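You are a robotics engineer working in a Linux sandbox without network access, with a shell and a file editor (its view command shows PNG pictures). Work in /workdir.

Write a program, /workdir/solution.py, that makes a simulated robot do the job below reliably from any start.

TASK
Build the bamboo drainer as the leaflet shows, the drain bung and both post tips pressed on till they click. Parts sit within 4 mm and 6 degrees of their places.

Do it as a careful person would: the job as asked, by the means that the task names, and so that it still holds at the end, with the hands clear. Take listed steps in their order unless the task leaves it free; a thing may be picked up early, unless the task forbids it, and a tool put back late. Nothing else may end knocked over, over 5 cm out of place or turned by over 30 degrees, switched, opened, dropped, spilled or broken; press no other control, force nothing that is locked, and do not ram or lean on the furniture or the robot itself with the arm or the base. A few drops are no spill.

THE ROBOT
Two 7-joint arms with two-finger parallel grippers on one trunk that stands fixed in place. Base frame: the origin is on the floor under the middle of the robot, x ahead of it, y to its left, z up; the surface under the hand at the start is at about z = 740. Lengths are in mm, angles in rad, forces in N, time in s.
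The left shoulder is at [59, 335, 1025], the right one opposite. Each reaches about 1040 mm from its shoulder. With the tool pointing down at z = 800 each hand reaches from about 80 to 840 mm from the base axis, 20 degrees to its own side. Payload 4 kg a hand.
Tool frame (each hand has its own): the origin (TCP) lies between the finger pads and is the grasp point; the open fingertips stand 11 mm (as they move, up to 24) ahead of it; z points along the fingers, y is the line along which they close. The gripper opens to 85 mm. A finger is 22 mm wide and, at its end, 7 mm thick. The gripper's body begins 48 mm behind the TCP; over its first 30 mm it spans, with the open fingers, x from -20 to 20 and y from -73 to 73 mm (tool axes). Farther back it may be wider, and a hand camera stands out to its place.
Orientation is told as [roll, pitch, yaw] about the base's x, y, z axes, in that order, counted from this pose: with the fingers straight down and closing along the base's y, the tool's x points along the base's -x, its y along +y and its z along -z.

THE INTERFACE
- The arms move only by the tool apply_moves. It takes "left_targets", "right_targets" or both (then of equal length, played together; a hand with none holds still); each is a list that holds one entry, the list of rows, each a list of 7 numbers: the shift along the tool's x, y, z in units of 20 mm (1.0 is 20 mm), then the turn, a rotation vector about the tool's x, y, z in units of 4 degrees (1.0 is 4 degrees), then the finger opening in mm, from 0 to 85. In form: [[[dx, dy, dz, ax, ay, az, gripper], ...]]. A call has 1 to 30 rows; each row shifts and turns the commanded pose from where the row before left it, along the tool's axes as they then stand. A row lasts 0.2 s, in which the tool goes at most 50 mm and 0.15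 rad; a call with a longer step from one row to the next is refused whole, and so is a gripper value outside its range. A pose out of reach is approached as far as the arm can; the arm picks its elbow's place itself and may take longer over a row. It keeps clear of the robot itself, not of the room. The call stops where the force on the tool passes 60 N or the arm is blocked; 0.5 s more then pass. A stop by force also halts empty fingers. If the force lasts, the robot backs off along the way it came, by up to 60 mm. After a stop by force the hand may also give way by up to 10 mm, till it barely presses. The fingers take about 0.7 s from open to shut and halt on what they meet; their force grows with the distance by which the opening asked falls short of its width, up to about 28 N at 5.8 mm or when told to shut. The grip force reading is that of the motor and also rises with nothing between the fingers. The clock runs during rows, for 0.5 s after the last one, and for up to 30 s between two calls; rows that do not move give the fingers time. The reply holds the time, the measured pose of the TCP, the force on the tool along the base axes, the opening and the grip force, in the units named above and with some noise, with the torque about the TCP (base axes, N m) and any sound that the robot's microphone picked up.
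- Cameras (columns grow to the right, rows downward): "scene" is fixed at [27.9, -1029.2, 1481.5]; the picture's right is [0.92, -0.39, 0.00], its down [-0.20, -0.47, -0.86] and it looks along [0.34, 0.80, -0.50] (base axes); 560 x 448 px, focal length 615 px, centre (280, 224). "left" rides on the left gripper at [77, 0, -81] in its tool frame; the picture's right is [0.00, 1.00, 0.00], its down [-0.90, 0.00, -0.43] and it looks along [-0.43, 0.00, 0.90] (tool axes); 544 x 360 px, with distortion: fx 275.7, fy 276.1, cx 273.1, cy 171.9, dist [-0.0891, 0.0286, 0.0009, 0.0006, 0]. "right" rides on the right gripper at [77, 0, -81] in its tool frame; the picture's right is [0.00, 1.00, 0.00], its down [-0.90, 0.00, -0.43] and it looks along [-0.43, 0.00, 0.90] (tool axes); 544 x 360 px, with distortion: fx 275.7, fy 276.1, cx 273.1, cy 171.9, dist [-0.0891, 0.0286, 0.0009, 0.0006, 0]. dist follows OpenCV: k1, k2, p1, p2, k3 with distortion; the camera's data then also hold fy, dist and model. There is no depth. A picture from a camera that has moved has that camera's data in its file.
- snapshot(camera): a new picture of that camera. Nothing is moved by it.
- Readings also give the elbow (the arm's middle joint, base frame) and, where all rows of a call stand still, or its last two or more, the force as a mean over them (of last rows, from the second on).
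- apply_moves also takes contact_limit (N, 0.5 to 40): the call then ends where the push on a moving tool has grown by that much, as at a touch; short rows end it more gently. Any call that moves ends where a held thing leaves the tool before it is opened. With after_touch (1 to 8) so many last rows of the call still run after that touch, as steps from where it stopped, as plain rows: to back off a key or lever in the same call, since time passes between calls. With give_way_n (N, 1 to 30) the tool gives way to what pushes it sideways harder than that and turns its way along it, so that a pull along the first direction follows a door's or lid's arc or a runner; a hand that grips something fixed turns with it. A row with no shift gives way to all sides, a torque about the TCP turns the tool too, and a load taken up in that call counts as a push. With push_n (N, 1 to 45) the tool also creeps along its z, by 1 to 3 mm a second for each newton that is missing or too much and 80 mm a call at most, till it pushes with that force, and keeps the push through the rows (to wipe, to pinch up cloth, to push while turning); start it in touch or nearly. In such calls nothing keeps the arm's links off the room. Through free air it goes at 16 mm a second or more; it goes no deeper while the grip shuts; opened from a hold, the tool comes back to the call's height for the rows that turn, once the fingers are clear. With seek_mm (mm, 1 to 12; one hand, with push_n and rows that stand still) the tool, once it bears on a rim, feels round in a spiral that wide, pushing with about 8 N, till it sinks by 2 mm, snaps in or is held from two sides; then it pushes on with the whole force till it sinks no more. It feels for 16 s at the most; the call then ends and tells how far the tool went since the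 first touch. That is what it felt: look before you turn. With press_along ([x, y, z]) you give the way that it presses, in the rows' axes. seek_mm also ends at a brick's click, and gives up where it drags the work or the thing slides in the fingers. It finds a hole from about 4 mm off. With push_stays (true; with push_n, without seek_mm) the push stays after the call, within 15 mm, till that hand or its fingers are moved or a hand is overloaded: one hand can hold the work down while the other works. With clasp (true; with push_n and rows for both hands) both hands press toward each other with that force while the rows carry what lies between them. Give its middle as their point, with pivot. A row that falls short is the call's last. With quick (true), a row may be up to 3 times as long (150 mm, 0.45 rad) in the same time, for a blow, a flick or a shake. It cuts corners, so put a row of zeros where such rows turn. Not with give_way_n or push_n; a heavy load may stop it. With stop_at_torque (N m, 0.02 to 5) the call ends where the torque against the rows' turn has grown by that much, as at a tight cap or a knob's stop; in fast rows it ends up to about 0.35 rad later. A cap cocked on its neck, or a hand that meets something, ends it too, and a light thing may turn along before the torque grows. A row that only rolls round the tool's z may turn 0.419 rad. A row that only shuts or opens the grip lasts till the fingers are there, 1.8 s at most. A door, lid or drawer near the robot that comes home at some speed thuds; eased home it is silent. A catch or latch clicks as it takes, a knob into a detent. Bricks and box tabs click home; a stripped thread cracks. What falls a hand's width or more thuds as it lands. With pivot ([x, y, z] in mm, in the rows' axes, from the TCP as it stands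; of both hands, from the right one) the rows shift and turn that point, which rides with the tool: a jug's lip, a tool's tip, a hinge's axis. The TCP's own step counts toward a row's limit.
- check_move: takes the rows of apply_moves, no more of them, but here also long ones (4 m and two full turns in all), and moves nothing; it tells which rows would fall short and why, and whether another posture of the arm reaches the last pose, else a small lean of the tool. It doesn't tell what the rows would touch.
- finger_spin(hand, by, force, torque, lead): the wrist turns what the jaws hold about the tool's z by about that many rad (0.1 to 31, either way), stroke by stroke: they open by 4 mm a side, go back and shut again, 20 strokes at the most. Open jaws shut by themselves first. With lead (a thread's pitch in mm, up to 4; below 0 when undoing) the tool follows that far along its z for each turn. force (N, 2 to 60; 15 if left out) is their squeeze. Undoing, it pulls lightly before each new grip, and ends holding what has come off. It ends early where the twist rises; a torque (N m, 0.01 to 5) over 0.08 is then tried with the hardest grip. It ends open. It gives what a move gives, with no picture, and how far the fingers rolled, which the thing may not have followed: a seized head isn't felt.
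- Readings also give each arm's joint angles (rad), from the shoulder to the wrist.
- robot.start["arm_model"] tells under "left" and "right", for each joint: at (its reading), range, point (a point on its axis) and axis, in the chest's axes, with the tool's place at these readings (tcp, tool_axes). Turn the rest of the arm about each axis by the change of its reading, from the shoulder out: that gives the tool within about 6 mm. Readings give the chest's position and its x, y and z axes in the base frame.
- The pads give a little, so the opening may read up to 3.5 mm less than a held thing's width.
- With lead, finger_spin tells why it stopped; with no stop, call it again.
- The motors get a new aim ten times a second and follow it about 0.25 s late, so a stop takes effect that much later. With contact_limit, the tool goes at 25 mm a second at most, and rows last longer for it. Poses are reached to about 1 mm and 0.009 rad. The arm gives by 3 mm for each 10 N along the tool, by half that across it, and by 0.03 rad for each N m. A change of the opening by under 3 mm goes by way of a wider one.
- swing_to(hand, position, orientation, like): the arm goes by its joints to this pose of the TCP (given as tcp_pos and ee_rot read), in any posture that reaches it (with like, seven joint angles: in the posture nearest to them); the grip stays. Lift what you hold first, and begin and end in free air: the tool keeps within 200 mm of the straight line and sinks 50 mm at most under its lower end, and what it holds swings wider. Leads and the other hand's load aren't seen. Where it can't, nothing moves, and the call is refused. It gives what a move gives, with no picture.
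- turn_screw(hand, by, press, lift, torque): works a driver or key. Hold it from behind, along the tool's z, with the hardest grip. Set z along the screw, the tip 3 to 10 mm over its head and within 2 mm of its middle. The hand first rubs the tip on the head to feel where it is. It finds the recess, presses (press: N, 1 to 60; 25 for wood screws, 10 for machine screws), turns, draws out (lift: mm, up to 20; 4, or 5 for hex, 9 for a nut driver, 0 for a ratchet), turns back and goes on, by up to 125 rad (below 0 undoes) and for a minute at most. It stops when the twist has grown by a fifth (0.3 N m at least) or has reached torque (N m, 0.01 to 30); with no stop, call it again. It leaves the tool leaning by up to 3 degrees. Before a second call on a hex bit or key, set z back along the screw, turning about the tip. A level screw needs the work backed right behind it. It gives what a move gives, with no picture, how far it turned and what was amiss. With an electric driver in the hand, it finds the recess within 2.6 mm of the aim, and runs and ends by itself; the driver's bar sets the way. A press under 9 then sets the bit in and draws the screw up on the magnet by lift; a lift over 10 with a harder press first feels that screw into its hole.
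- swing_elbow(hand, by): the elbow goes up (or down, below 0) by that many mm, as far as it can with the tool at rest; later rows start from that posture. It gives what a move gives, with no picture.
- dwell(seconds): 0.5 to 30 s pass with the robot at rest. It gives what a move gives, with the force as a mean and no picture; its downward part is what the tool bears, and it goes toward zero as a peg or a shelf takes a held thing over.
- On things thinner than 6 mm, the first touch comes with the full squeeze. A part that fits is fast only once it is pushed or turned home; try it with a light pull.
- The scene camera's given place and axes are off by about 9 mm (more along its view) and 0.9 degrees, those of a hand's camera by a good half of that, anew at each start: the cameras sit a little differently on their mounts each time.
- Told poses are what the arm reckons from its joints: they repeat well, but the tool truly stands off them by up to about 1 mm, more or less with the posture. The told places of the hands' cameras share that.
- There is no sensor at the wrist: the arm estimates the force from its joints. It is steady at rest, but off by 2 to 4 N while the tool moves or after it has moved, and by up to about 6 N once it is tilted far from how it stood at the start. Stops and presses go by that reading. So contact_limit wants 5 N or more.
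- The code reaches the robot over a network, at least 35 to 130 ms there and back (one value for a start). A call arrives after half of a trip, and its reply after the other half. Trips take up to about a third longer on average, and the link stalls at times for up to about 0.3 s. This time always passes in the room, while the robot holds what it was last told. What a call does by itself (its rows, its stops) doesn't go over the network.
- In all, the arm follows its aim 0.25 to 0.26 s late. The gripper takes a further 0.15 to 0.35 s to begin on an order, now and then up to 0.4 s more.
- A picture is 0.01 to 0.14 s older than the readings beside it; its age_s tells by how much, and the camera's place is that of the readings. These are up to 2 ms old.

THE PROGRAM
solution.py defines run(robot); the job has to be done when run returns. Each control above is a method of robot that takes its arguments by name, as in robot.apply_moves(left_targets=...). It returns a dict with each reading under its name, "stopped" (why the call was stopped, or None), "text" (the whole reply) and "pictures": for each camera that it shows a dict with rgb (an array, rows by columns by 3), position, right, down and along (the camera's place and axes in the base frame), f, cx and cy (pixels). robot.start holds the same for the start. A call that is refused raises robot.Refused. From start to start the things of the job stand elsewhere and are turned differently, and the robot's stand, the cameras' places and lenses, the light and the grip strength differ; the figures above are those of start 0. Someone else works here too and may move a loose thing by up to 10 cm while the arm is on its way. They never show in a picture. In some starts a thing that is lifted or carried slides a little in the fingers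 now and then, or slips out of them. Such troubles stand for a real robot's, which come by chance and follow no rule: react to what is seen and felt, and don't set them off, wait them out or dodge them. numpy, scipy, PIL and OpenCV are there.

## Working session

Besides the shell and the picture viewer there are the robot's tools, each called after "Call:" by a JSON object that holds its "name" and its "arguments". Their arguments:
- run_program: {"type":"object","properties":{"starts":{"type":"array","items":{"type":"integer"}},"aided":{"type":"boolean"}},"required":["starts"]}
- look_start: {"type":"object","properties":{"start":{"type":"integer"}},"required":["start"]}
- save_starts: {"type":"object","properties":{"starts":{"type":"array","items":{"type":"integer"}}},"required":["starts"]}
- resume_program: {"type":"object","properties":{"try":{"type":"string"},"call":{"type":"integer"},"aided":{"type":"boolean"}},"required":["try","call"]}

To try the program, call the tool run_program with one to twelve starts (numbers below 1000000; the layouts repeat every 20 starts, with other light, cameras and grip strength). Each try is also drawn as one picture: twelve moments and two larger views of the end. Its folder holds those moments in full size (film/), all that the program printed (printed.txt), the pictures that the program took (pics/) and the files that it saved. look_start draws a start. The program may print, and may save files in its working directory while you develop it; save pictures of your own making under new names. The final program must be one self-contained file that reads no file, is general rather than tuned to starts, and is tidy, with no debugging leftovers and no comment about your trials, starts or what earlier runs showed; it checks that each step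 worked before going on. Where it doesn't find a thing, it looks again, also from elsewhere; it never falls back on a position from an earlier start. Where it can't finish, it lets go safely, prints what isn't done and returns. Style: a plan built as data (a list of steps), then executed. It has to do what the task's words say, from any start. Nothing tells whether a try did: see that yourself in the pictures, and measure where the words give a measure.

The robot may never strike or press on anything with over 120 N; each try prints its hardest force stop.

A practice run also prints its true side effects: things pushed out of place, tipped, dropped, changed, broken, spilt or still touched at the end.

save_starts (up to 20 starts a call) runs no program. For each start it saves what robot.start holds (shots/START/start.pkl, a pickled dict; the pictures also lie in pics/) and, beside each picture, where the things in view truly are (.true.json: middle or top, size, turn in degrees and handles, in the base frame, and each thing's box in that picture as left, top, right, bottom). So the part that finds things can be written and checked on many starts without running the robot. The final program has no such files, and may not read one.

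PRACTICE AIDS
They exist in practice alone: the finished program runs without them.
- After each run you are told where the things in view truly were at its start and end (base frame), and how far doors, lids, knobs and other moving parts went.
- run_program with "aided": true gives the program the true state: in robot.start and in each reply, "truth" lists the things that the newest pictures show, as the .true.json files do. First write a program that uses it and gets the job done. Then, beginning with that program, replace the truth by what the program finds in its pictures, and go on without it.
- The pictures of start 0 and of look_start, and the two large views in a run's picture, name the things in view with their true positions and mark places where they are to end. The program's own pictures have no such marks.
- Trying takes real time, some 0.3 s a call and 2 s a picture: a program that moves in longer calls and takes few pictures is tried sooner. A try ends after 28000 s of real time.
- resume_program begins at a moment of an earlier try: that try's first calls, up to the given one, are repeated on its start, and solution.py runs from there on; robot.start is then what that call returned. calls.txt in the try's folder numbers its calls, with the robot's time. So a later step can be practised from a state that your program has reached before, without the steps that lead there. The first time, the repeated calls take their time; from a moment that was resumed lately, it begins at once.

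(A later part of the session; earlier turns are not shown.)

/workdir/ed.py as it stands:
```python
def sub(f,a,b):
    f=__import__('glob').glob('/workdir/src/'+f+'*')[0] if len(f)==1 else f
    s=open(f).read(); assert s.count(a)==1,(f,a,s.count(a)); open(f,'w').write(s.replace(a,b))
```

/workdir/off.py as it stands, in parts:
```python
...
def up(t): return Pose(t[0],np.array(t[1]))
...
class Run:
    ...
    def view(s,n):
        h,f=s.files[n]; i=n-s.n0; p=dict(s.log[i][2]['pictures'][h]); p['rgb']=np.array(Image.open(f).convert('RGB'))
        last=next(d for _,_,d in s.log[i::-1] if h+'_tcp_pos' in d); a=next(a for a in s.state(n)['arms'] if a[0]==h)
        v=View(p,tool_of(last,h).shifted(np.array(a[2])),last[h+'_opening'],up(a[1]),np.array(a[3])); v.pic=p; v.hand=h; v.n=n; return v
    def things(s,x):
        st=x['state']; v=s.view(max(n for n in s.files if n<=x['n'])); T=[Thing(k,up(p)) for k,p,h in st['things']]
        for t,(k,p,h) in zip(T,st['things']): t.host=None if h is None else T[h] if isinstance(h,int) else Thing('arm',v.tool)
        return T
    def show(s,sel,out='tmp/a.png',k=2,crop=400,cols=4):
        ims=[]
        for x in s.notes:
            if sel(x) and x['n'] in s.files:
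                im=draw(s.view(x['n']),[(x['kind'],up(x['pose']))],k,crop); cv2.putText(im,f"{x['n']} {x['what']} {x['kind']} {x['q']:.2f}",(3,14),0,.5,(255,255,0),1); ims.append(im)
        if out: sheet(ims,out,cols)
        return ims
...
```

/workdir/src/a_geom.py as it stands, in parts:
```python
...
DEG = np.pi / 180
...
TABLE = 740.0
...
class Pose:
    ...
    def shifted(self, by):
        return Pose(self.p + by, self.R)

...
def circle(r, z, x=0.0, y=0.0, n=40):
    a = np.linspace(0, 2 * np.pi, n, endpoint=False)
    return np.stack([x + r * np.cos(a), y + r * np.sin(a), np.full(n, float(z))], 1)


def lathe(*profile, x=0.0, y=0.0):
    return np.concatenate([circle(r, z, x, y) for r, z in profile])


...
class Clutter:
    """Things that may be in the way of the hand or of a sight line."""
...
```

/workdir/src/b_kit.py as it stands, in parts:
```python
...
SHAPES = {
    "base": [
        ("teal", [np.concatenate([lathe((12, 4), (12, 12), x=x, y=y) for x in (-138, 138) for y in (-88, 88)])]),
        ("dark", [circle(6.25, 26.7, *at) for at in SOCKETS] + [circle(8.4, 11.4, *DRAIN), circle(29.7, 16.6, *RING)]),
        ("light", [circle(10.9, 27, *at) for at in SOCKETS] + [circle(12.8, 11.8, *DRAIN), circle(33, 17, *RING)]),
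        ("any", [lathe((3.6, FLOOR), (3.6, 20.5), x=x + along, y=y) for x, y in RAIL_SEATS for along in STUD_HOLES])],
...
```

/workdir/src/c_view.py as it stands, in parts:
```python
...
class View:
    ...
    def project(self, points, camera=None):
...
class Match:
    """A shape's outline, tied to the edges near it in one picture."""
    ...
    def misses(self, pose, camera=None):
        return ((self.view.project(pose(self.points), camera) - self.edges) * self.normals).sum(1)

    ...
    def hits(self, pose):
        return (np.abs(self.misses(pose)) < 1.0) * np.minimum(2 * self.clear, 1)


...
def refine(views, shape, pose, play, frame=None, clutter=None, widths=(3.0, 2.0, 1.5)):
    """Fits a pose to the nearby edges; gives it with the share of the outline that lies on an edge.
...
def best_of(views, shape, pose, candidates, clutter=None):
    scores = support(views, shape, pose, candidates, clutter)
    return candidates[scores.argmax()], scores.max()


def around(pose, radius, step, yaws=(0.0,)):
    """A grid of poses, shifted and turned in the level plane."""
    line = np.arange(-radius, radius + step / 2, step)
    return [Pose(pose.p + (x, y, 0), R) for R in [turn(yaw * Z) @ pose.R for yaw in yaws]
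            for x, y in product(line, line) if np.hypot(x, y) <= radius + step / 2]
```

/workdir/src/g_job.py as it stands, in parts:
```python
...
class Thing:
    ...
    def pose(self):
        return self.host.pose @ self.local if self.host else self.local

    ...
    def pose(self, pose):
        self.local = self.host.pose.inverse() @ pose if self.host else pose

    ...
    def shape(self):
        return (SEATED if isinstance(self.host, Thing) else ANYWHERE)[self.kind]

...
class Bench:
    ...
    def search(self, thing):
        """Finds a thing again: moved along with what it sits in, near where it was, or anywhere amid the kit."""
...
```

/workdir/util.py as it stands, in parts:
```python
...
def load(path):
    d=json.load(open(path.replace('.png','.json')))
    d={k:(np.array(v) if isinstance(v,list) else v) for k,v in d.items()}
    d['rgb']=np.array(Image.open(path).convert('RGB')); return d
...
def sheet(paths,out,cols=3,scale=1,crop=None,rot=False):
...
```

```bash
cd /workdir && cat > q.py <<'E'
from off import *
ims=[]
def shot(run,n,what='locate'):
    r=Run(run); x=next(x for x in r.notes if x['n']==n and x['what']==what); v=r.view(n); T=r.things(x)
    th=min((t for t in T if t.kind==x['kind']),key=lambda t:np.linalg.norm(t.pose.p-up(x['before']).p))
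    cl=Clutter([t.cloud for t in T if t is not th]); pose=up(x['before'])
    m=Match(v,th.shape,pose,1.5,cl); im=v.pic['rgb'].copy(); k=1.5; im=cv2.resize(im,None,fx=k,fy=k,interpolation=cv2.INTER_CUBIC)
    for q,h in zip(v.project(pose(m.points)),m.hits(up(x['pose']))): cv2.circle(im,tuple(np.round((q+.5)*k-.5).astype(int).tolist()),1,(0,255,0) if h>.5 else (255,0,255),-1)
    ims.append(im)
shot('015_start17',93); shot('015_start10',310); shot('015_start11',239); shot('015_start11',95)
sheet(ims,'tmp/a.png',2)
E
python q.py
```

```text
(no output)
```

View /workdir/tmp/a.png

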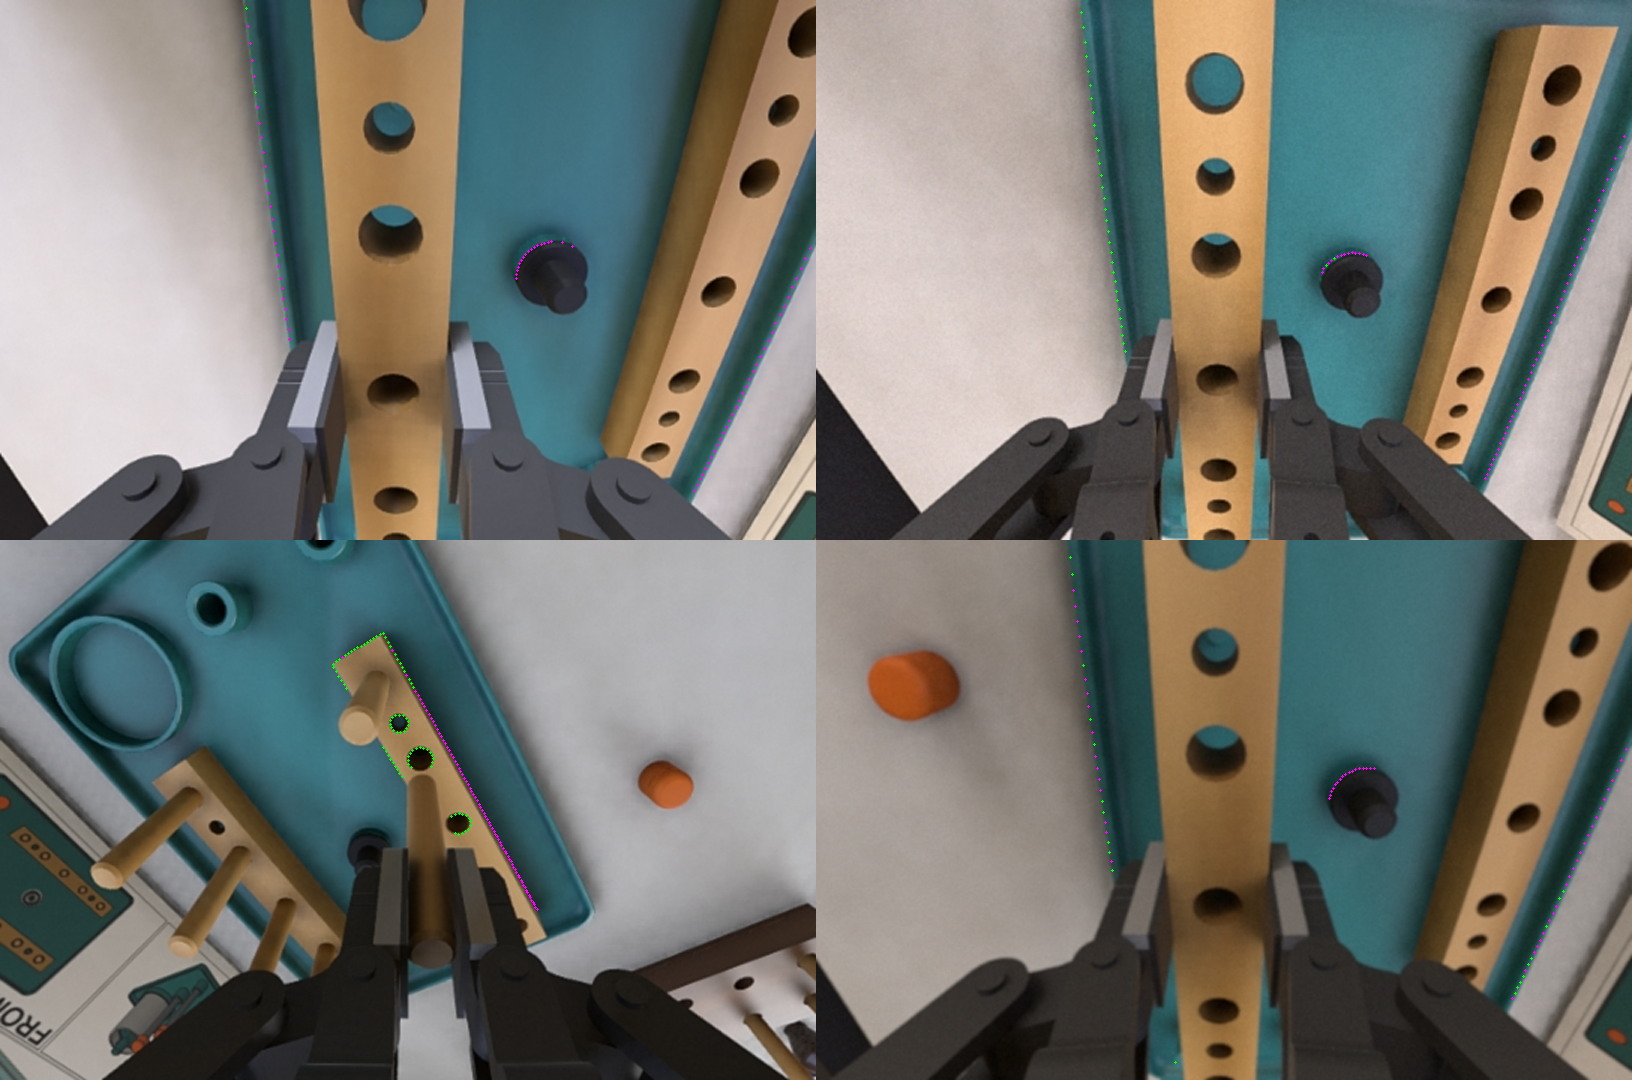

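```bash
cd /workdir && W=190 ./lg 015_start10 44 285 'travel\|checkp'
```

```text
45 locate bung q 1.0 d [-0.4 0.29 0.] [0. 0. 0.07] at [297.6 -272.7 740.]
48 shut 13.5 39.4 miss [-0.51 0.18 -0.02] force [0.7 -0.7 1.4]
51 reply: heard: thud | row 13: the held thing left the tool; the commanded pose is now the measured one
51 TROUBLE the part slipped out of the fingers
52 SEARCH bung [531.42 -79.32 921.49]
58 locate bung q 0.09 d [-0.17 -0.74 0.] [-0. -0. 0.02] at [531.2 -80.1 921.5]
58 found bung (([498., -212., 743.]), 13, 0.62) (([440., -173., 748.]), 22, 0.53) (([546., -82., 764.]), 132, 0.45)
64 found bung (([445., -169., 762.]), 159, 0.59) (([530., -89., 768.]), 143, 0.43) (([459., -164., 787.]), 165, 0.0)
70 fallen bung q 0.67 d [-0. 0. 0.] [0. 0. 0.] at [439.7 -175.4 745.4]
70 tilt 26.11 bed 741.87
76 found bung (([440., -172., 747.]), 21, 0.68) (([447., -173., 764.]), 75, 0.5) (([495., -221., 744.]), 44, 0.47)
82 fallen bung q 0.64 d [0. 0. 0.] [0. 0. 0.] at [438.9 -174.7 744.4]
82 tilt 26.02 bed 740.93
88 found bung (([428., -163., 761.]), 131, 0.61) (([531., -74., 742.]), 18, 0.47)
94 fallen bung q 0.46 d [0. 0. -0.] [0. 0. 0.] at [428.1 -168.6 763.2]
94 tilt 134.24 bed 741.42
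100 found bung (([442., -171., 763.]), 163, 0.67) (([496., -213., 743.]), 12, 0.57) (([440., -212., 748.]), 33, 0.54)
106 fallen bung q 0.57 d [0. -0. 0.] [0. 0. 0.] at [440.4 -171.8 766.3]
106 tilt 165.56 bed 740.08
113 found bung (([561., 332., 743.]), 29, 0.61) (([591., 260., 777.]), 172, 0.0) (([427., 320., 785.]), 159, 0.0)
119 fallen bung q 0.47 d [0. 0. 0.] [0. 0. 0.] at [559.2 332.5 745.3]
119 tilt 32.22 bed 741.24
126 found bung (([400., -482., 757.]), 98, 0.36) (([383., -502., 769.]), 142, 0.35) (([569., -489., 754.]), 73, 0.31)
133 found bung (([436., 331., 755.]), 69, 0.45) (([480., 258., 745.]), 44, 0.27) (([327., 259., 771.]), 173, 0.01)
140 found bung (([373., -390., 741.]), 0, 0.74) (([439., -210., 766.]), 165, 0.61) (([485., -223., 747.]), 38, 0.46)
140 TROUBLE the bung was not found again
142 SEARCH bung [531.42 -79.32 921.49]
149 locate bung q 0.18 d [0.3 4.91 0.] [-0. -0. -0.02] at [531.7 -74.4 921.5]
149 found bung (([497., -221., 743.]), 30, 0.8) (([443., -172., 744.]), 0, 0.57) (([530., -72., 743.]), 0, 0.45)
155 fallen bung q 0.54 d [0. 0. 0.] [0. 0. 0.] at [440.6 -168.7 745.5]
155 tilt 17.81 bed 743.07
161 found bung (([426., -164., 762.]), 124, 0.6) (([533., -70., 741.]), 17, 0.44) (([461., -166., 790.]), 172, 0.0)
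167 fallen bung q 0.5 d [0. 0. -0.] [0. 0. 0.] at [424.5 -166.8 760.3]
167 tilt 112.48 bed 744.88
173 found bung (([440., -173., 747.]), 19, 0.72) (([499., -216., 741.]), 0, 0.68) (([440., -212., 740.]), 17, 0.63)
179 fallen bung q 0.73 d [0. 0. 0.] [0. 0. 0.] at [440. -174.5 745.7]
179 tilt 25.95 bed 742.21
179 turning bung left 19.62 [447. -169. 771.] [0. 15. 40.] [519. -153. 772.] [0. -11. 10.]
183 locate bung q 0.39 d [1.14 -0.39 0.] [0. -0. 0.24] at [441.1 -174.9 745.7]
183 SEARCH bung [439.97 -174.52 745.68]
191 locate bung q 0.6 d [-0.17 0.2 0.] [0. -0. -0.08] at [439.8 -174.3 745.7]
191 found bung (([444., -171., 747.]), 0, 0.61) (([443., -210., 742.]), 12, 0.59) (([550., -80., 759.]), 113, 0.43)
197 fallen bung q 0.57 d [-0. 0. 0.] [0. 0. 0.] at [442.7 -172.7 765.8]
197 tilt 171.16 bed 739.52
203 found bung (([444., -171., 744.]), 0, 0.7) (([495., -213., 744.]), 16, 0.6) (([439., -306., 738.]), 0, 0.58)
209 fallen bung q 0.65 d [0. 0. 0.] [0. 0. 0.] at [440.3 -170.8 745.3]
209 tilt 13.54 bed 743.43
215 found bung (([441., -208., 742.]), 10, 0.75) (([441., -304., 740.]), 14, 0.68) (([445., -169., 766.]), 166, 0.67)
221 fallen bung q 0.64 d [0. -0. 0.] [0. 0. 0.] at [439.9 -175.1 745.9]
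221 tilt 26.04 bed 742.39
227 found bung (([446., -183., 760.]), 113, 0.98) (([525., -92., 753.]), 97, 0.46) (([430., -164., 759.]), 32, 0.44)
233 fallen bung q 0.91 d [-0. 0. 0.] [0. 0. 0.] at [445.5 -182.5 761.8]
233 tilt 111.29 bed 746.44
233 turning bung right 27.99 [442. -166. 775.] [-0. -30. -80.] [492. -373. 761.] [0. 61. -110.]
236 locate bung q 0.87 d [-0.19 0.18 0.] [0. -0. -0.44] at [445.3 -182.3 761.8]
239 shut 25.7 39.8 miss [-3.54 -0.44 -6.16] force [0.3 -0.6 4.2]
244 put down [-0.54 0.66 0.82] 19.85
246 SEARCH bung [498.22 -352.75 745.23]
253 locate bung q 0.53 d [-0.19 -3.84 0.] [0. -0. -0.2] at [498. -356.6 745.2]
253 found bung (([497., -355., 740.]), 0, 0.98) (([450., -206., 737.]), 0, 0.62) (([599., -264., 754.]), 95, 0.54)
259 fallen bung q 0.99 d [0. -0. 0.] [0. 0. 0.] at [497.4 -355.5 740.6]
259 tilt 0.0 bed 740.62
259 grasp bung right 0.08 [497.41 -355.5 777.74] [0. 0. -58.11]
262 locate bung q 1.0 d [-0.29 0.34 0.] [0. 0. -0.06] at [497.1 -355.2 740.6]
265 shut 13.9 39.8 miss [-0.09 -0.31 -0.43] force [1.1 0.8 1.2]
270 locate base q 0.67 d [5.52 2.05 0.] [0. 0. 1.77] at [532.8 -108.9 740.]
270 held bung q 0.76 d [-0.17 -0.14 -0.12] [-0.03 -0.08 -0.05] at [533.1 -75.6 779.]
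273 reply: heard: snap
273 down [0.09 0.26 0.93] [0.7 0.3 2.4]
274 pressed [537.2 -74.1 783.37] [-1.9 0. 10.7]
275 in [0.17 0.24 0.93] [1. 2.3 2.4]
278 sits bung q 0.96 d [-0.31 -0.76 1.19] [-0.12 -0.18 -0.05] at [536.5 -74.9 746.2]
278 STEP cup-side rail
278 grasp rail right 0.8 [367.17 -148.04 768.74] [0. 0. -86.11]
282 locate rail q 0.89 d [0.23 -0.06 0.] [0. 0. 0.02] at [367.4 -148.1 740.]
285 shut 24.1 39.8 miss [-0.23 0.48 -0.82] force [0.9 0.3 1.1]
```

```bash
cd /workdir && cat > q.py <<'E'
from off import *
r=Run('015_start10')
ims=r.show(lambda x:x['what']=='fallen',None,3,270)
ns=[n for n in sorted(r.files) if 52<n<64]
print(ns)
sheet(ims,'tmp/a.png',7)
sheet([r.view(n).pic['rgb'] for n in ns],'tmp/b.png',3)
a=cv2.imread('tmp/a.png');b=cv2.imread('tmp/b.png');b=cv2.resize(b,(a.shape[1],b.shape[0]*a.shape[1]//b.shape[1]));cv2.imwrite('tmp/a.png',np.r_[b,a])
E
python q.py
```

```text
[54, 56, 58, 60, 62]
```

View /workdir/tmp/a.png

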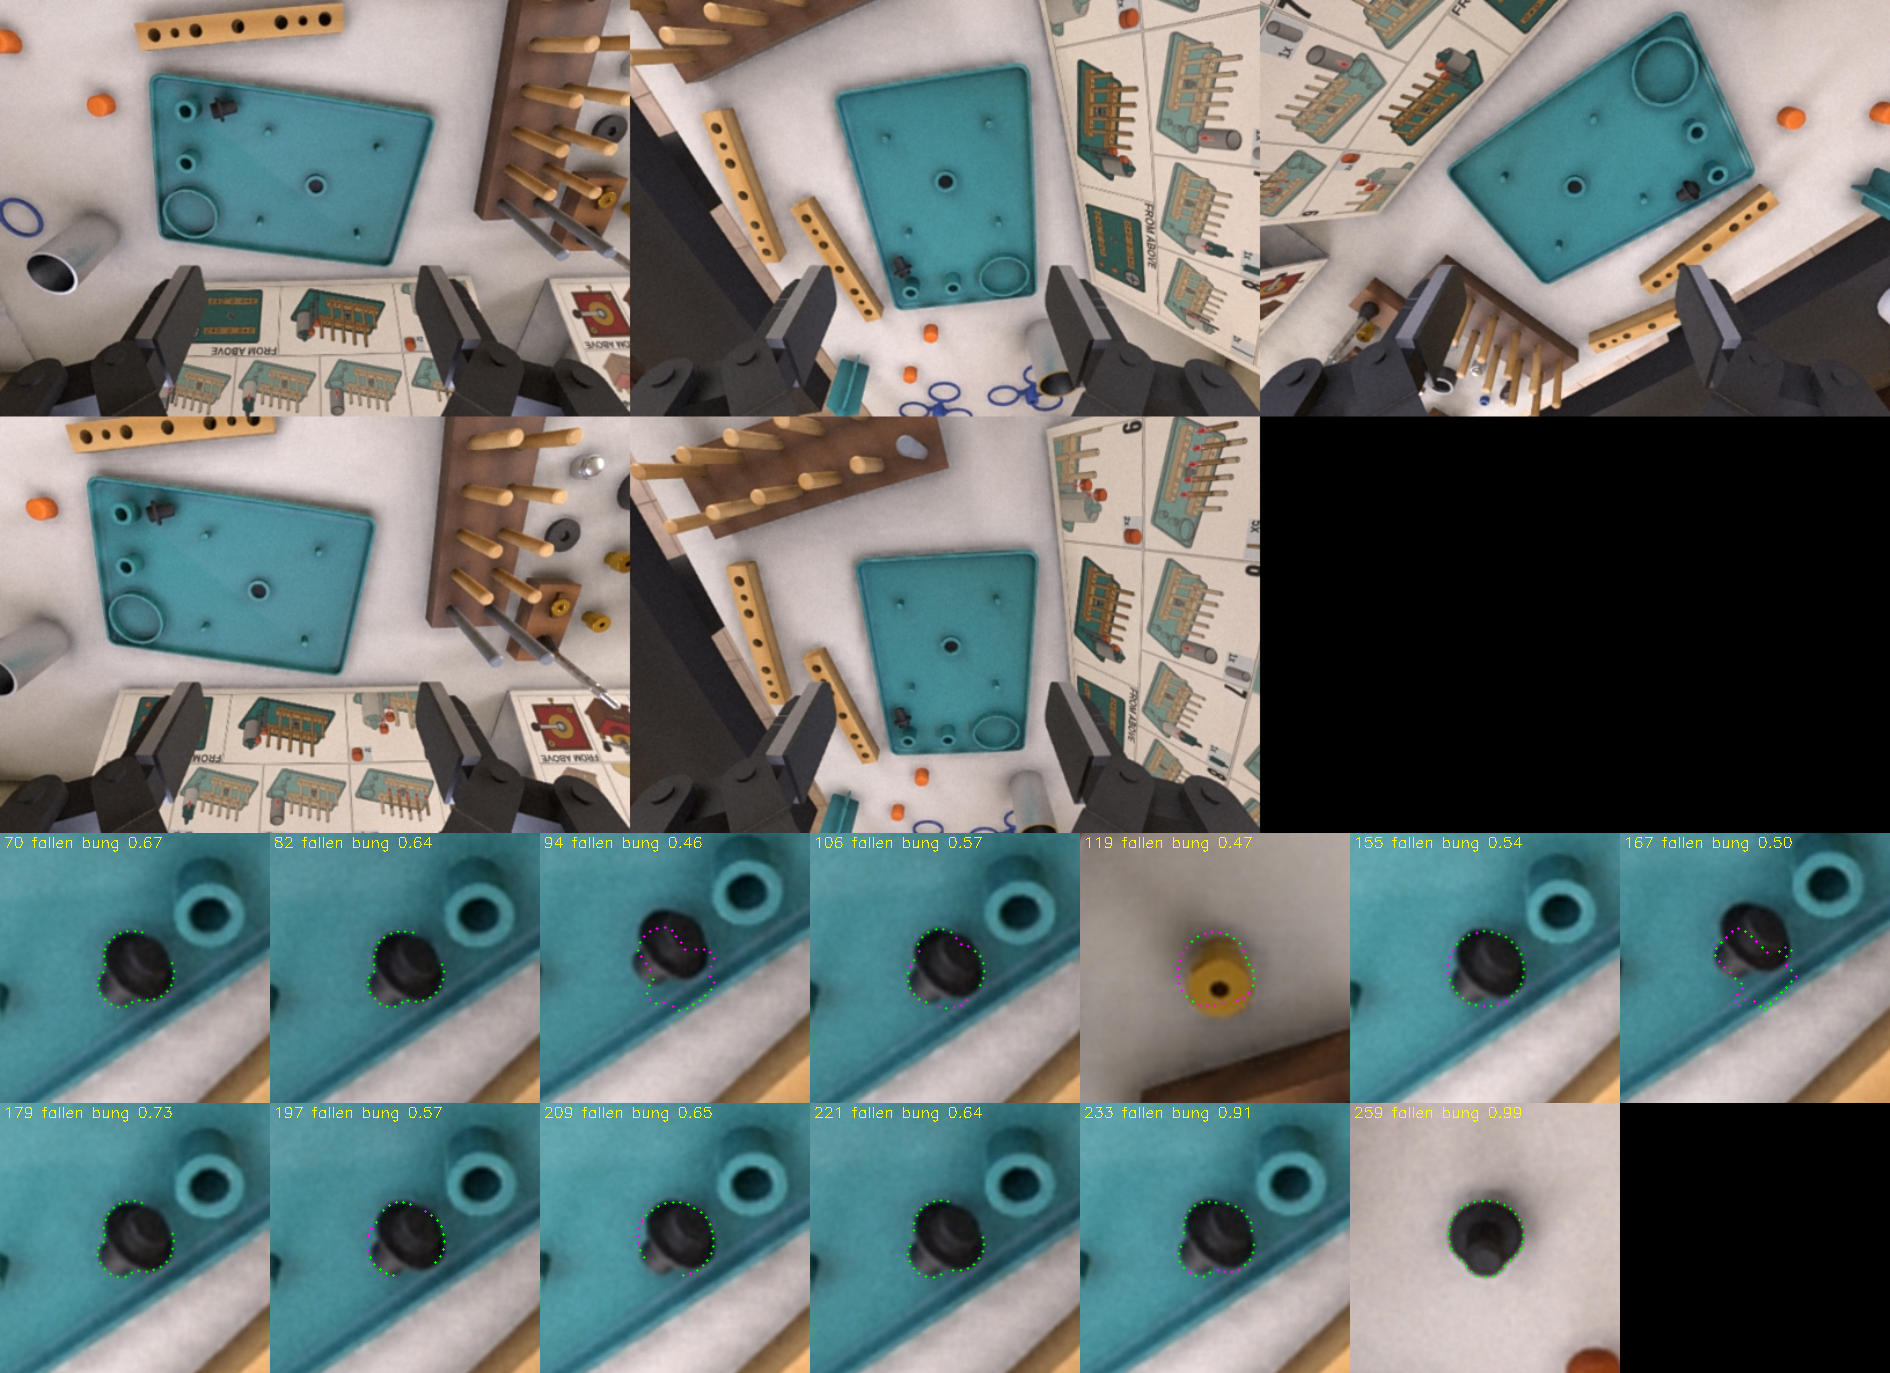

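```bash
cd /workdir && W=210 ./lg 015_start13 80 112 'travel\|checkp'; echo; W=230 ./lg 015_start13 364 530 'checkp' | awk '!/travel/ || ($1>386 && $1<400) || ($1>451 && $1<467)'
```

```text
80 fallen rail q 0.89 d [-0. 0. 0.] [0. 0. 0.] at [277.8 61.2 741.]
80 tilt 0.0 bed 741.04
80 grasp rail left 0.98 [277.77 61.23 769.78] [0. 0. 98.77]
83 locate rail q 0.92 d [0. 0.36 0.] [0. 0. 0.07] at [277.8 61.6 741.]
86 shut 24.1 44.1 miss [-0.61 -0.02 -0.28] force [-3.1 -1.7 1.3]
90 reply: row 17: the held thing left the tool; the commanded pose is now the measured one
90 TROUBLE the part slipped out of the fingers
91 SEARCH rail [538.99 145.55 849.23]
97 locate rail q 0.07 d [0.95 -0.17 0.] [-0. 0. 0.78] at [539.9 145.4 849.2]
97 found rail (([539., 144., 746.]), 2, 0.98)
103 fallen rail q 0.91 d [0. 0. 0.] [0. 0. 0.] at [540. 144.5 745.8]
103 tilt 0.0 bed 745.83
103 grasp rail left 0.75 [539.99 144.45 774.58] [0. 0. 93.66]
106 locate rail q 1.0 d [0.12 0.23 0.] [0. 0. -0.01] at [540.1 144.7 745.8]
109 shut 24.1 43.9 miss [0.29 -0.17 0.32] force [-0.5 -0.7 2.1]

366 locate divider q 0.88 d [-0.01 -0.35 0.] [0. 0. -0.43] at [463.8 -189.3 740.]
369 shut 14.9 44.4 miss [-0.65 0.33 -0.17] force [2.3 1.6 0.3]
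372 reply: heard: thud
373 locate cup q 0.94 d [0.16 -0.23 0.] [-0. 0. 0.02] at [550.6 3.9 745.2]
373 TROUBLE the divider slipped out of the fingers
374 reply: row 1: the held thing left the tool; the commanded pose is now the measured one
374 SEARCH divider [550. 4.64 861.7]
380 locate divider q 0.29 d [0.19 -0.63 0.] [-0. 0. -0.42] at [550.2 4. 861.7]
380 found divider (([550., -92., 760.]), 90, 0.95)
386 fallen divider q 0.93 d [-0. -0. 0.] [0. 0. 0.] at [550.2 -92.5 759.]
386 tilt 90.2 bed 740.28
386 turning divider right 11.35 [639. -157. 775.] [0. 30. -36.] [569. -130. 849.] [-0. -60. -36.]
390 travel z 267.98 j [0.02 1.31 -0.53 0.47 0.11 1.77 2.26] elbow 1136.9
391 locate divider q 0.91 d [0.15 -0.06 0.] [-0. -0. 0.14] at [550.3 -92.5 759.]
394 shut 14.9 44.4 miss [-0.1 1.17 -0.31] force [0.1 1.1 -2.6]
396 TROUBLE the right hand did not arrive (out of reach)
398 TROUBLE the right hand did not arrive (out of reach)
401 locate cup q 0.0 d [0. -0. -0.] [0. 0. 0.] at [550.6 3.9 745.2]
401 held divider q 0.81 d [0.2 0.2 0.29] [0.04 -0.63 -0.63] at [552.8 1.7 861.]
401 SEARCH cup [550.64 3.88 745.23]
401 SEARCH base [487.51 108.13 740.]
407 locate base q 0.49 d [-0.22 -0.04 0.] [0. 0. 0.07] at [487.3 108.1 740.]
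413 locate cup q 0.38 d [-0.15 0.5 0.] [-0. 0. -0.04] at [550.4 4.4 745.2]
413 found cup (([525., -28., 809.]), 112, 0.37) (([536., 14., 819.]), 107, 0.36) (([543., -29., 791.]), 94, 0.26)
419 found cup (([555., 5., 824.]), 111, 0.33) (([552., 127., 771.]), 83, 0.3) (([485., 40., 786.]), 98, 0.25)
425 found cup (([550., 4., 745.]), 0, 0.77) (([525., 160., 773.]), 80, 0.38) (([553., 133., 773.]), 86, 0.34)
431 fallen cup q 0.0 d [-0. -0. 0.] [0. 0. 0.] at [547.7 2.1 824.4]
431 tilt 173.98 bed 733.88
437 found cup (([457., -298., 836.]), 177, 0.39) (([568., -53., 787.]), 94, 0.33) (([523., -199., 787.]), 89, 0.0)
438 reply: heard: thud | row 13: the held thing left the tool; the commanded pose is now the measured one
438 TROUBLE the part slipped out of the fingers
439 SEARCH divider [504.19 -79.3 979.52]
445 locate divider q 0.23 d [-0.24 -0.14 0.] [-0. 0. 1.01] at [504. -79.4 979.5]
445 found divider (([445., -21., 787.]), 109, 0.81)
451 fallen divider q 0.83 d [0. -0. 0.] [0. 0. 0.] at [444.7 -20.5 786.6]
451 tilt 109.02 bed 740.39
451 turning divider left 13.02 [371. -99. 768.] [0. 45. 227.] [302. 83. 848.] [0. -64. 17.]
452 travel z 170.67 j [-1.05 0.24 -0.57 1.5 0.14 1.43 2.4] elbow 1433.9
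454 travel z 145.46 j [1.33 0.99 0.07 1.19 0.6 1.44 -2.33] elbow 1256.1
455 locate divider q 0.94 d [-0.25 0.66 0.] [-0. 0. 0.56] at [444.5 -19.9 786.6]
458 shut 14.9 44.0 miss [-0.25 -0.18 -0.14] force [-2.1 -1.8 0.6]
463 travel z 177.56 j [1.19 0.93 -0.65 2.24 1.28 1.62 -0.08] elbow 1279.1
464 put down [-0.15 -0.87 1.79] 0.56
466 SEARCH divider [317.1 86.4 741.36]
473 locate divider q 0.84 d [6.78 1.29 -0.] [-0. -0. 0.52] at [323.9 87.7 741.4]
473 grasp divider left 0.23 [324.68 88.47 855.46] [-0.45 0.33 -9.81]
475 locate divider q 0.86 d [-0.01 0.59 0.] [0. 0. -0.26] at [323.9 88.3 741.4]
478 shut 14.9 43.7 miss [-0.11 0.06 -0.2] force [-3.8 0.2 1.9]
482 locate cup q 0.96 d [0.28 1.25 0.] [0. -0. 0.08] at [550.8 5.2 745.2]
482 held divider q 0.55 d [0.52 0.05 0.79] [-0.12 -0.81 0.] at [550.3 3.6 859.4]
485 reply: row 30: the held thing left the tool; the commanded pose is now the measured one
485 TROUBLE the part slipped out of the fingers
486 SEARCH divider [550.61 3.91 828.67]
492 locate divider q 0.35 d [-0.69 1.19 0.] [-0. -0. 0.34] at [549.9 5.1 828.7]
492 found divider (([581., 38., 764.]), 89, 0.43) (([546., 83., 769.]), 86, 0.38)
498 found divider (([575., 103., 762.]), 80, 0.35) (([430., 180., 775.]), 89, 0.33) (([547., 49., 776.]), 90, 0.31)
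504 found divider (([570., 195., 779.]), 92, 0.39) (([546., 115., 771.]), 95, 0.33)
511 found divider (([509., -324., 740.]), 0, 0.35) (([510., -341., 762.]), 93, 0.28) (([524., -26., 756.]), 93, 0.0)
517 found divider (([183., -156., 756.]), 90, 0.54) (([182., 46., 756.]), 90, 0.5) (([184., 146., 758.]), 91, 0.41)
523 fallen divider q 0.0 d [0. 0. 0.] [0. 0. 0.] at [181.1 -153.8 755.4]
523 tilt 89.4 bed 735.18
529 fallen divider q 0.4 d [0. -0. 0.] [0. 0. 0.] at [183.1 43.4 756.]
529 tilt 88.95 bed 736.74
```

```bash
cd /workdir && cat > q.py <<'E'
from off import *
r=Run('015_start13')
print([n for n in sorted(r.files) if 366<n<530])
ns=[373,376,401,441,468,480,488,490,492]
ns=[min(r.files,key=lambda m:abs(m-n)) for n in ns]
ims=[]
for n in ns:
    im=r.view(n).pic['rgb'].copy(); cv2.putText(im,str(n),(3,20),0,.7,(255,0,0),2); ims.append(im)
sheet(ims,'tmp/a.png',3)
E
python q.py
```

```text
[373, 376, 378, 380, 382, 384, 386, 391, 401, 403, 405, 407, 409, 411, 413, 415, 417, 419, 421, 423, 425, 427, 429, 431, 433, 435, 437, 441, 443, 445, 447, 449, 451, 455, 469, 471, 473, 475, 482, 488, 490, 492, 494, 496, 498, 500, 502, 504, 507, 509, 511, 513, 515, 517, 519, 521, 523, 525, 527, 529]
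```

View /workdir/tmp/a.png

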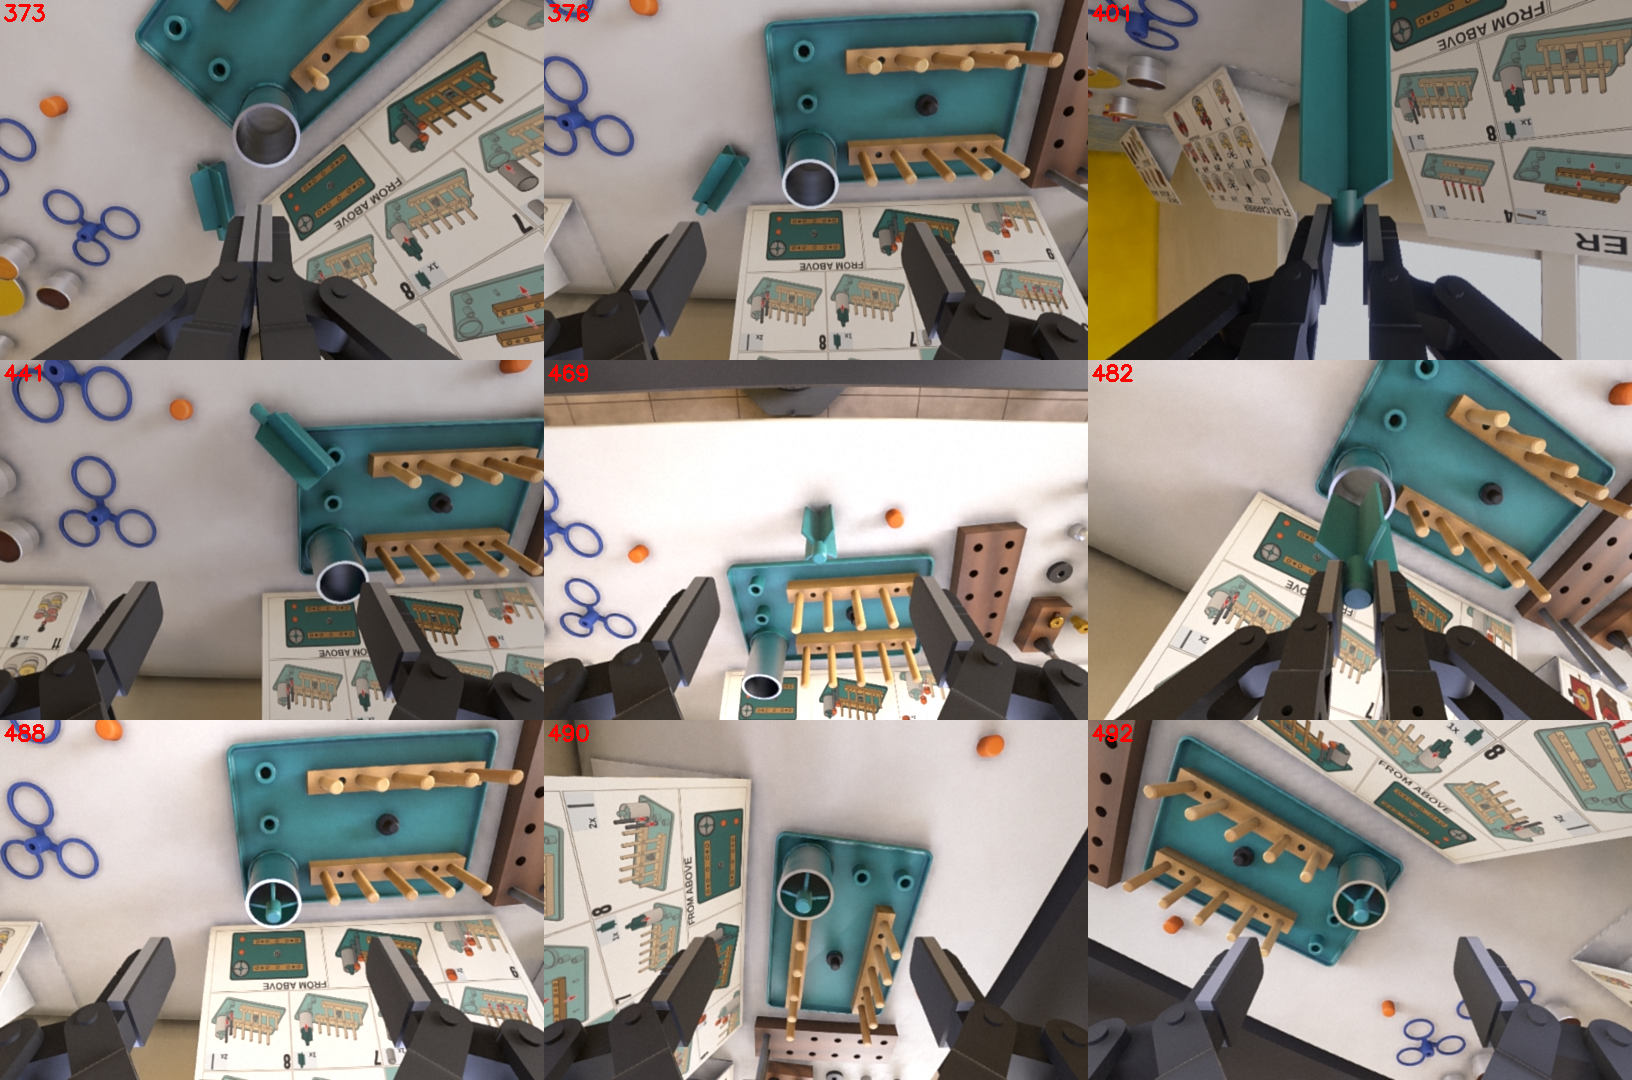

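```bash
cd /workdir
cp -r src tmp/src_v2; cat > q.py <<'E'
from off import *
import glob
data=[]
for d in sorted(glob.glob('runs/015_start*')):
    r=Run(d[5:])
    if not r.cps or not r.notes: continue
    st=r.cps[min(r.cps)]; base=next(up(p) for k,p,h in st['things'] if k=='base')
    for n in sorted(r.files):
        if n>=min(r.cps): break
        v=r.view(n)
        if v.tool.p[2]>TABLE+260: continue
        p,q=refine([v],SHAPES['base'][1:],base,(2,2,1,0.004,0.004,.02))
        if q>.85:
            m=Match(v,SHAPES['base'][:1],p,3.0); data.append((m,p))
print(len(data))
def mod(P,x):
    sx,sy=np.sign(P[:,0]),np.sign(P[:,1]); top=(P[:,2]-4)/8
    Q=P+np.c_[sx*x[0]+x[2],sy*x[1]+x[3],top*x[4]+(1-top)*x[5]]
    return Q+np.c_[-P[:,1]*x[6],P[:,0]*x[7],0*top]/100
def res(x): return np.concatenate([((m.view.project(p(mod(m.points,x)))-m.edges)*m.normals).sum(1)[m.clear>.5] for m,p in data])
f=least_squares(res,np.zeros(8),loss='cauchy',f_scale=.5); print(f.x,np.percentile(abs(res(0*f.x)),[50,80,95]),np.percentile(abs(res(f.x)),[50,80,95]))
P=np.concatenate([m.points[m.clear>.5] for m,p in data]); S=np.concatenate([np.linalg.norm(p(m.points)-m.view.camera.p,axis=1)[m.clear>.5]/275 for m,p in data]); R=res(0*f.x)*S
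for name,sel,ax in (('+y',P[:,1]>97,0),('-y',P[:,1]<-97,0),('+x',P[:,0]>147,1),('-x',P[:,0]<-147,1)):
    for t in (0,1):
        s=sel&((P[:,2]>8)==t); print(name,'top' if t else 'bot',[round(float(np.median(R[k])),1) if (k:=s&(abs(P[:,ax]-c)<15)).sum()>20 else None for c in range(-135,136,30)])
C=pickle.load(open('runs/015_start9/calls.pkl','rb'))
print([t for t in next(d for _,_,d in C[::-1] if d.get('truth'))['truth']][:1])
E
python q.py | cut -c1-900
```

```text
121
[ 0.18  0.06  0.52 -0.1   0.16 12.22  0.27  0.05] [0.52 0.87 1.21] [0.38 0.73 1.1 ]
+y bot [None, None, None, None, None, None, None, None, None, None]
+y top [-0.1, 0.1, 0.1, 0.2, 0.2, 0.2, 0.1, 0.1, 0.3, 0.3]
-y bot [0.3, 0.4, 0.6, 0.7, 0.7, 0.7, 0.8, 0.9, 1.1, 0.7]
-y top [-0.4, -0.3, -0.1, -0.2, -0.2, -0.3, -0.3, -0.3, -0.3, -0.4]
+x bot [None, None, None, None, None, None, None, None, None, None]
+x top [None, -0.8, -1.0, -0.9, -1.0, -1.0, -0.6, -0.3, -0.4, None]
-x bot [None, None, None, None, None, None, None, None, None, None]
-x top [None, 0.5, 0.7, 0.5, 0.4, 0.3, 0.1, 0.2, -0.1, None]
[{'name': 'drainer base', 'centre': [499.0, 8.0, 753.0], 'size': [300.0, 200.0, 27.0], 'yaw': -92.0, 'tilt': 0, 'foot_top_z': [740.0, 767.0]}]
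```

```bash
cd /workdir && cat > t_loc.py <<'E'
from off import *
import glob,sys,collections
rng=np.random.default_rng(0); Q=collections.defaultdict(list)
def q2(v,shape,pose,cl,w,t):
    m=Match(v,shape,pose,w,cl)
    return ((np.abs(m.misses(pose))<t)*np.minimum(2*m.clear,1)).mean() if len(m.points)>7 else 0
def loc(v,th,before,cl):
    play=(2,2,0,0,0,.02); g,_=best_of([v],th.shape,before,around(before,5,1,np.r_[-1:2]*DEG),cl)
    a=refine([v],th.shape,before,play,clutter=cl); b=refine([v],th.shape,g,play,clutter=cl); p,q=b if b[1]>a[1]+.05 else a
    return q,q2(v,th.shape,p,cl,2.0,1.5),q2(v,th.shape,p,cl,2.5,2.0)
for d in sorted(glob.glob('runs/015_start*'))[int(sys.argv[1])::2]:
    r=Run(d[5:]); seen=collections.Counter()
    for x in r.notes:
        if x['what']!='locate' or x['n']-2 in r.files: continue
        T=r.things(x); v=r.view(x['n']); before=up(x['before'])
        th=min((t for t in T if t.kind==x['kind']),key=lambda t:np.linalg.norm(t.pose.p-before.p))
        key=(th.kind,'host' if any(getattr(t.host,'kind','')=='arm' for t in T) else 'pick'); seen[key]+=1
        if seen[key]>8 or (key[1]=='pick' and x['q']<.4): continue
        cl=Clutter([t.cloud for t,l in zip(T,x['state']['lost']) if t is not th and not l]); a=rng.uniform(0,6.3)
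        Q[key].append(loc(v,th,before,cl)+loc(v,th,before.shifted(rng.uniform(12,60)*np.r_[np.cos(a),np.sin(a),0]),cl))
pickle.dump(dict(Q),open(f'tmp/loc{sys.argv[1]}.pkl','wb'))
E
python - <<'E'
from ed import sub
sub('b','lathe((12, 4), (12, 12), x=x, y=y)','lathe((12, 6), (12, 12), x=x, y=y)')
E
export OMP_NUM_THREADS=1 OPENBLAS_NUM_THREADS=1; python t_loc.py 0 & python t_loc.py 1; wait; cat > q.py <<'E'
import pickle,numpy as np
np.set_printoptions(precision=2,suppress=True)
A,B=[pickle.load(open(f'tmp/loc{i}.pkl','rb')) for i in (0,1)]
for k in A:
    a=np.array(A[k]+B[k]); print(k,len(a),'true min',a[:,:3].min(0),'p10',np.percentile(a[:,:3],10,axis=0),'false max',a[:,3:].max(0),'p90',np.percentile(a[:,3:],90,axis=0))
E
python q.py
```

```text
('bung', 'pick') 13 true min [0.87 0.95 0.97] p10 [1. 1. 1.] false max [0.23 0.31 0.33] p90 [0.2  0.28 0.32]
('base', 'host') 73 true min [0.03 0.35 0.36] p10 [0.14 0.63 0.74] false max [0.44 0.65 0.71] p90 [0.25 0.31 0.35]
('rail', 'pick') 24 true min [0.87 0.91 0.91] p10 [0.91 0.94 0.94] false max [0.57 0.6  0.62] p90 [0.16 0.2  0.23]
('peg', 'pick') 41 true min [0.62 0.85 0.89] p10 [0.85 0.94 0.96] false max [1. 1. 1.] p90 [0.6  0.66 0.74]
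('rail', 'host') 80 true min [0.5  0.55 0.58] p10 [0.91 0.95 0.97] false max [0.73 0.73 0.76] p90 [0.23 0.3  0.35]
('divider', 'pick') 13 true min [0.48 0.56 0.59] p10 [0.88 0.93 0.95] false max [0.57 0.67 0.68] p90 [0.37 0.47 0.53]
('cup', 'host') 12 true min [0. 0. 0.] p10 [0.83 0.85 0.86] false max [0.54 0.64 0.77] p90 [0.51 0.64 0.71]
('post', 'pick') 7 true min [0.91 0.91 0.92] p10 [0.93 0.91 0.95] false max [0.53 0.62 0.66] p90 [0.51 0.58 0.61]
('tip', 'pick') 18 true min [0.94 0.94 0.94] p10 [0.99 0.99 0.99] false max [0.07 0.08 0.08] p90 [0. 0. 0.]
('post', 'host') 18 true min [0.9  0.94 0.96] p10 [0.92 0.96 0.98] false max [0.74 0.84 0.87] p90 [0.55 0.63 0.73]
('cup', 'pick') 7 true min [0.89 0.91 0.91] p10 [0.9  0.91 0.92] false max [0.27 0.37 0.45] p90 [0.27 0.36 0.42]
```

```bash
cd /workdir && cat > q.py <<'E'
import re,glob,numpy as np
for d in sorted(glob.glob('runs/015_*')):
    for l in open(d+'/log.txt'):
        if m:=re.search(r'(held|slid) (\w+) q (\S+) d \[(.*?)\] \[(.*?)\]',l):
            p=np.array(m[4].split(),float); r=np.array(m[5].split(),float)
            if abs(p).max()>1.3 or abs(r[:2]).max()>1.3: print(d[9:],re.sub(' +',' ',l)[:90])
        if m:=re.search(r'\]\s+(down|in) \[(.*?)\]',l):
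            p=np.array(m[2].split(),float)
            if m[1]=='in' and (abs(p[2])>2 or abs(p[:2]).max()>1.8): print(d[9:],re.sub(' +',' ',l)[:90].strip())
E
python q.py; W=150 ./lg 015_start8 88 126 'travel\|checkp'; grep -h checkpoint runs/015_start9/log.txt | sed -n '1p;$p'; grep -h checkpoint runs/015_start13/log.txt | tail -1
```

```text
start10 [385 916s] slid rail q 0.82 d [0.12 0. 3.59] [-0.02 0.17 -0.05] at [483.4 -68.9 851.3]

start10 [468 1085s] held rail q 0.81 d [0.13 0.01 2.41] [-0.01 0.2 -0.01] at [483.4 -67.8 786. ]

start11 [334 624s] in [-1.04 2.77 -0.26] [-2.1 0. -0.4]
start13 [296 604s] held peg q 0.5 d [-0.26 -0.22 -0.2 ] [ 0.32 1.49 -0.19] at [430.8 138.8 794.5]

start13 [300 615s] in [ 2.38 0.52 -0.06] [-2.9 -1.4 1.7]
start13 [313 633s] held peg q 0.44 d [-0.46 -0.52 -0.38] [ 0.05 1.61 -0.01] at [426.9 179.1 795.5]
start13 [323 650s] in [-0.07 0.39 2.06] [-1. -0.1 1.2]
start16 [176 346s] in [-1.88 -0.12 -1.11] [-0.5 -2.1 2.1]
start17 [458 828s] in [-2.47 -1.01 -0.52] [-0.6 2.3 3.3]
start8 [137 334s] in [ 0.89 -2.24 -0.09] [-0.7 -2.3 -2.2]
start9 [98 204s] in [ 0.88 -1.89 0.39] [-0.1 -0.8 2. ]
90 shut 23.9 27.3 miss [0.12 -0.41 0.29] force [-0.9 -1.1 0.]
92 reply: row 1: the held thing left the tool; the commanded pose is now the measured one
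92 TROUBLE the part slipped out of the fingers
93 SEARCH rail [365.9 103.46 820.5]
100 locate rail q 0.09 d [-0.07 -0.1 0.] [0. -0. 0.02] at [365.8 103.4 820.5]
100 found rail (([365., 104., 740.]), 0, 0.99)
106 fallen rail q 0.99 d [0. 0. 0.] [0. 0. 0.] at [365.4 104. 740.]
106 tilt 0.0 bed 740.01
106 grasp rail left 0.83 [365.41 103.96 768.75] [0. 0. 91.21]
109 locate rail q 0.0 d [0.04 -0. 0.] [0. 0. 0.] at [365.4 104. 740.]
109 SEARCH rail [365.41 103.96 740.01]
116 locate rail q 0.0 d [-0. 0.02 0.] [0. 0. -0.] at [365.4 104. 740.]
116 found rail (([300., 150., 740.]), 0, 0.99)
122 fallen rail q 0.99 d [0. 0. 0.] [0. 0. 0.] at [300.2 149.4 740.2]
122 tilt 0.0 bed 740.23
122 grasp rail left 0.83 [300.17 149.41 768.97] [0. 0. 89.6]
125 locate rail q 0.97 d [-0.08 0.36 0.] [0. 0. 0.03] at [300.1 149.8 740.2]
[42 72s] checkpoint 42 cpu 51.38
[406 706s] checkpoint 406 cpu 64.12
[681 1658s] checkpoint 681 cpu 400.19
```

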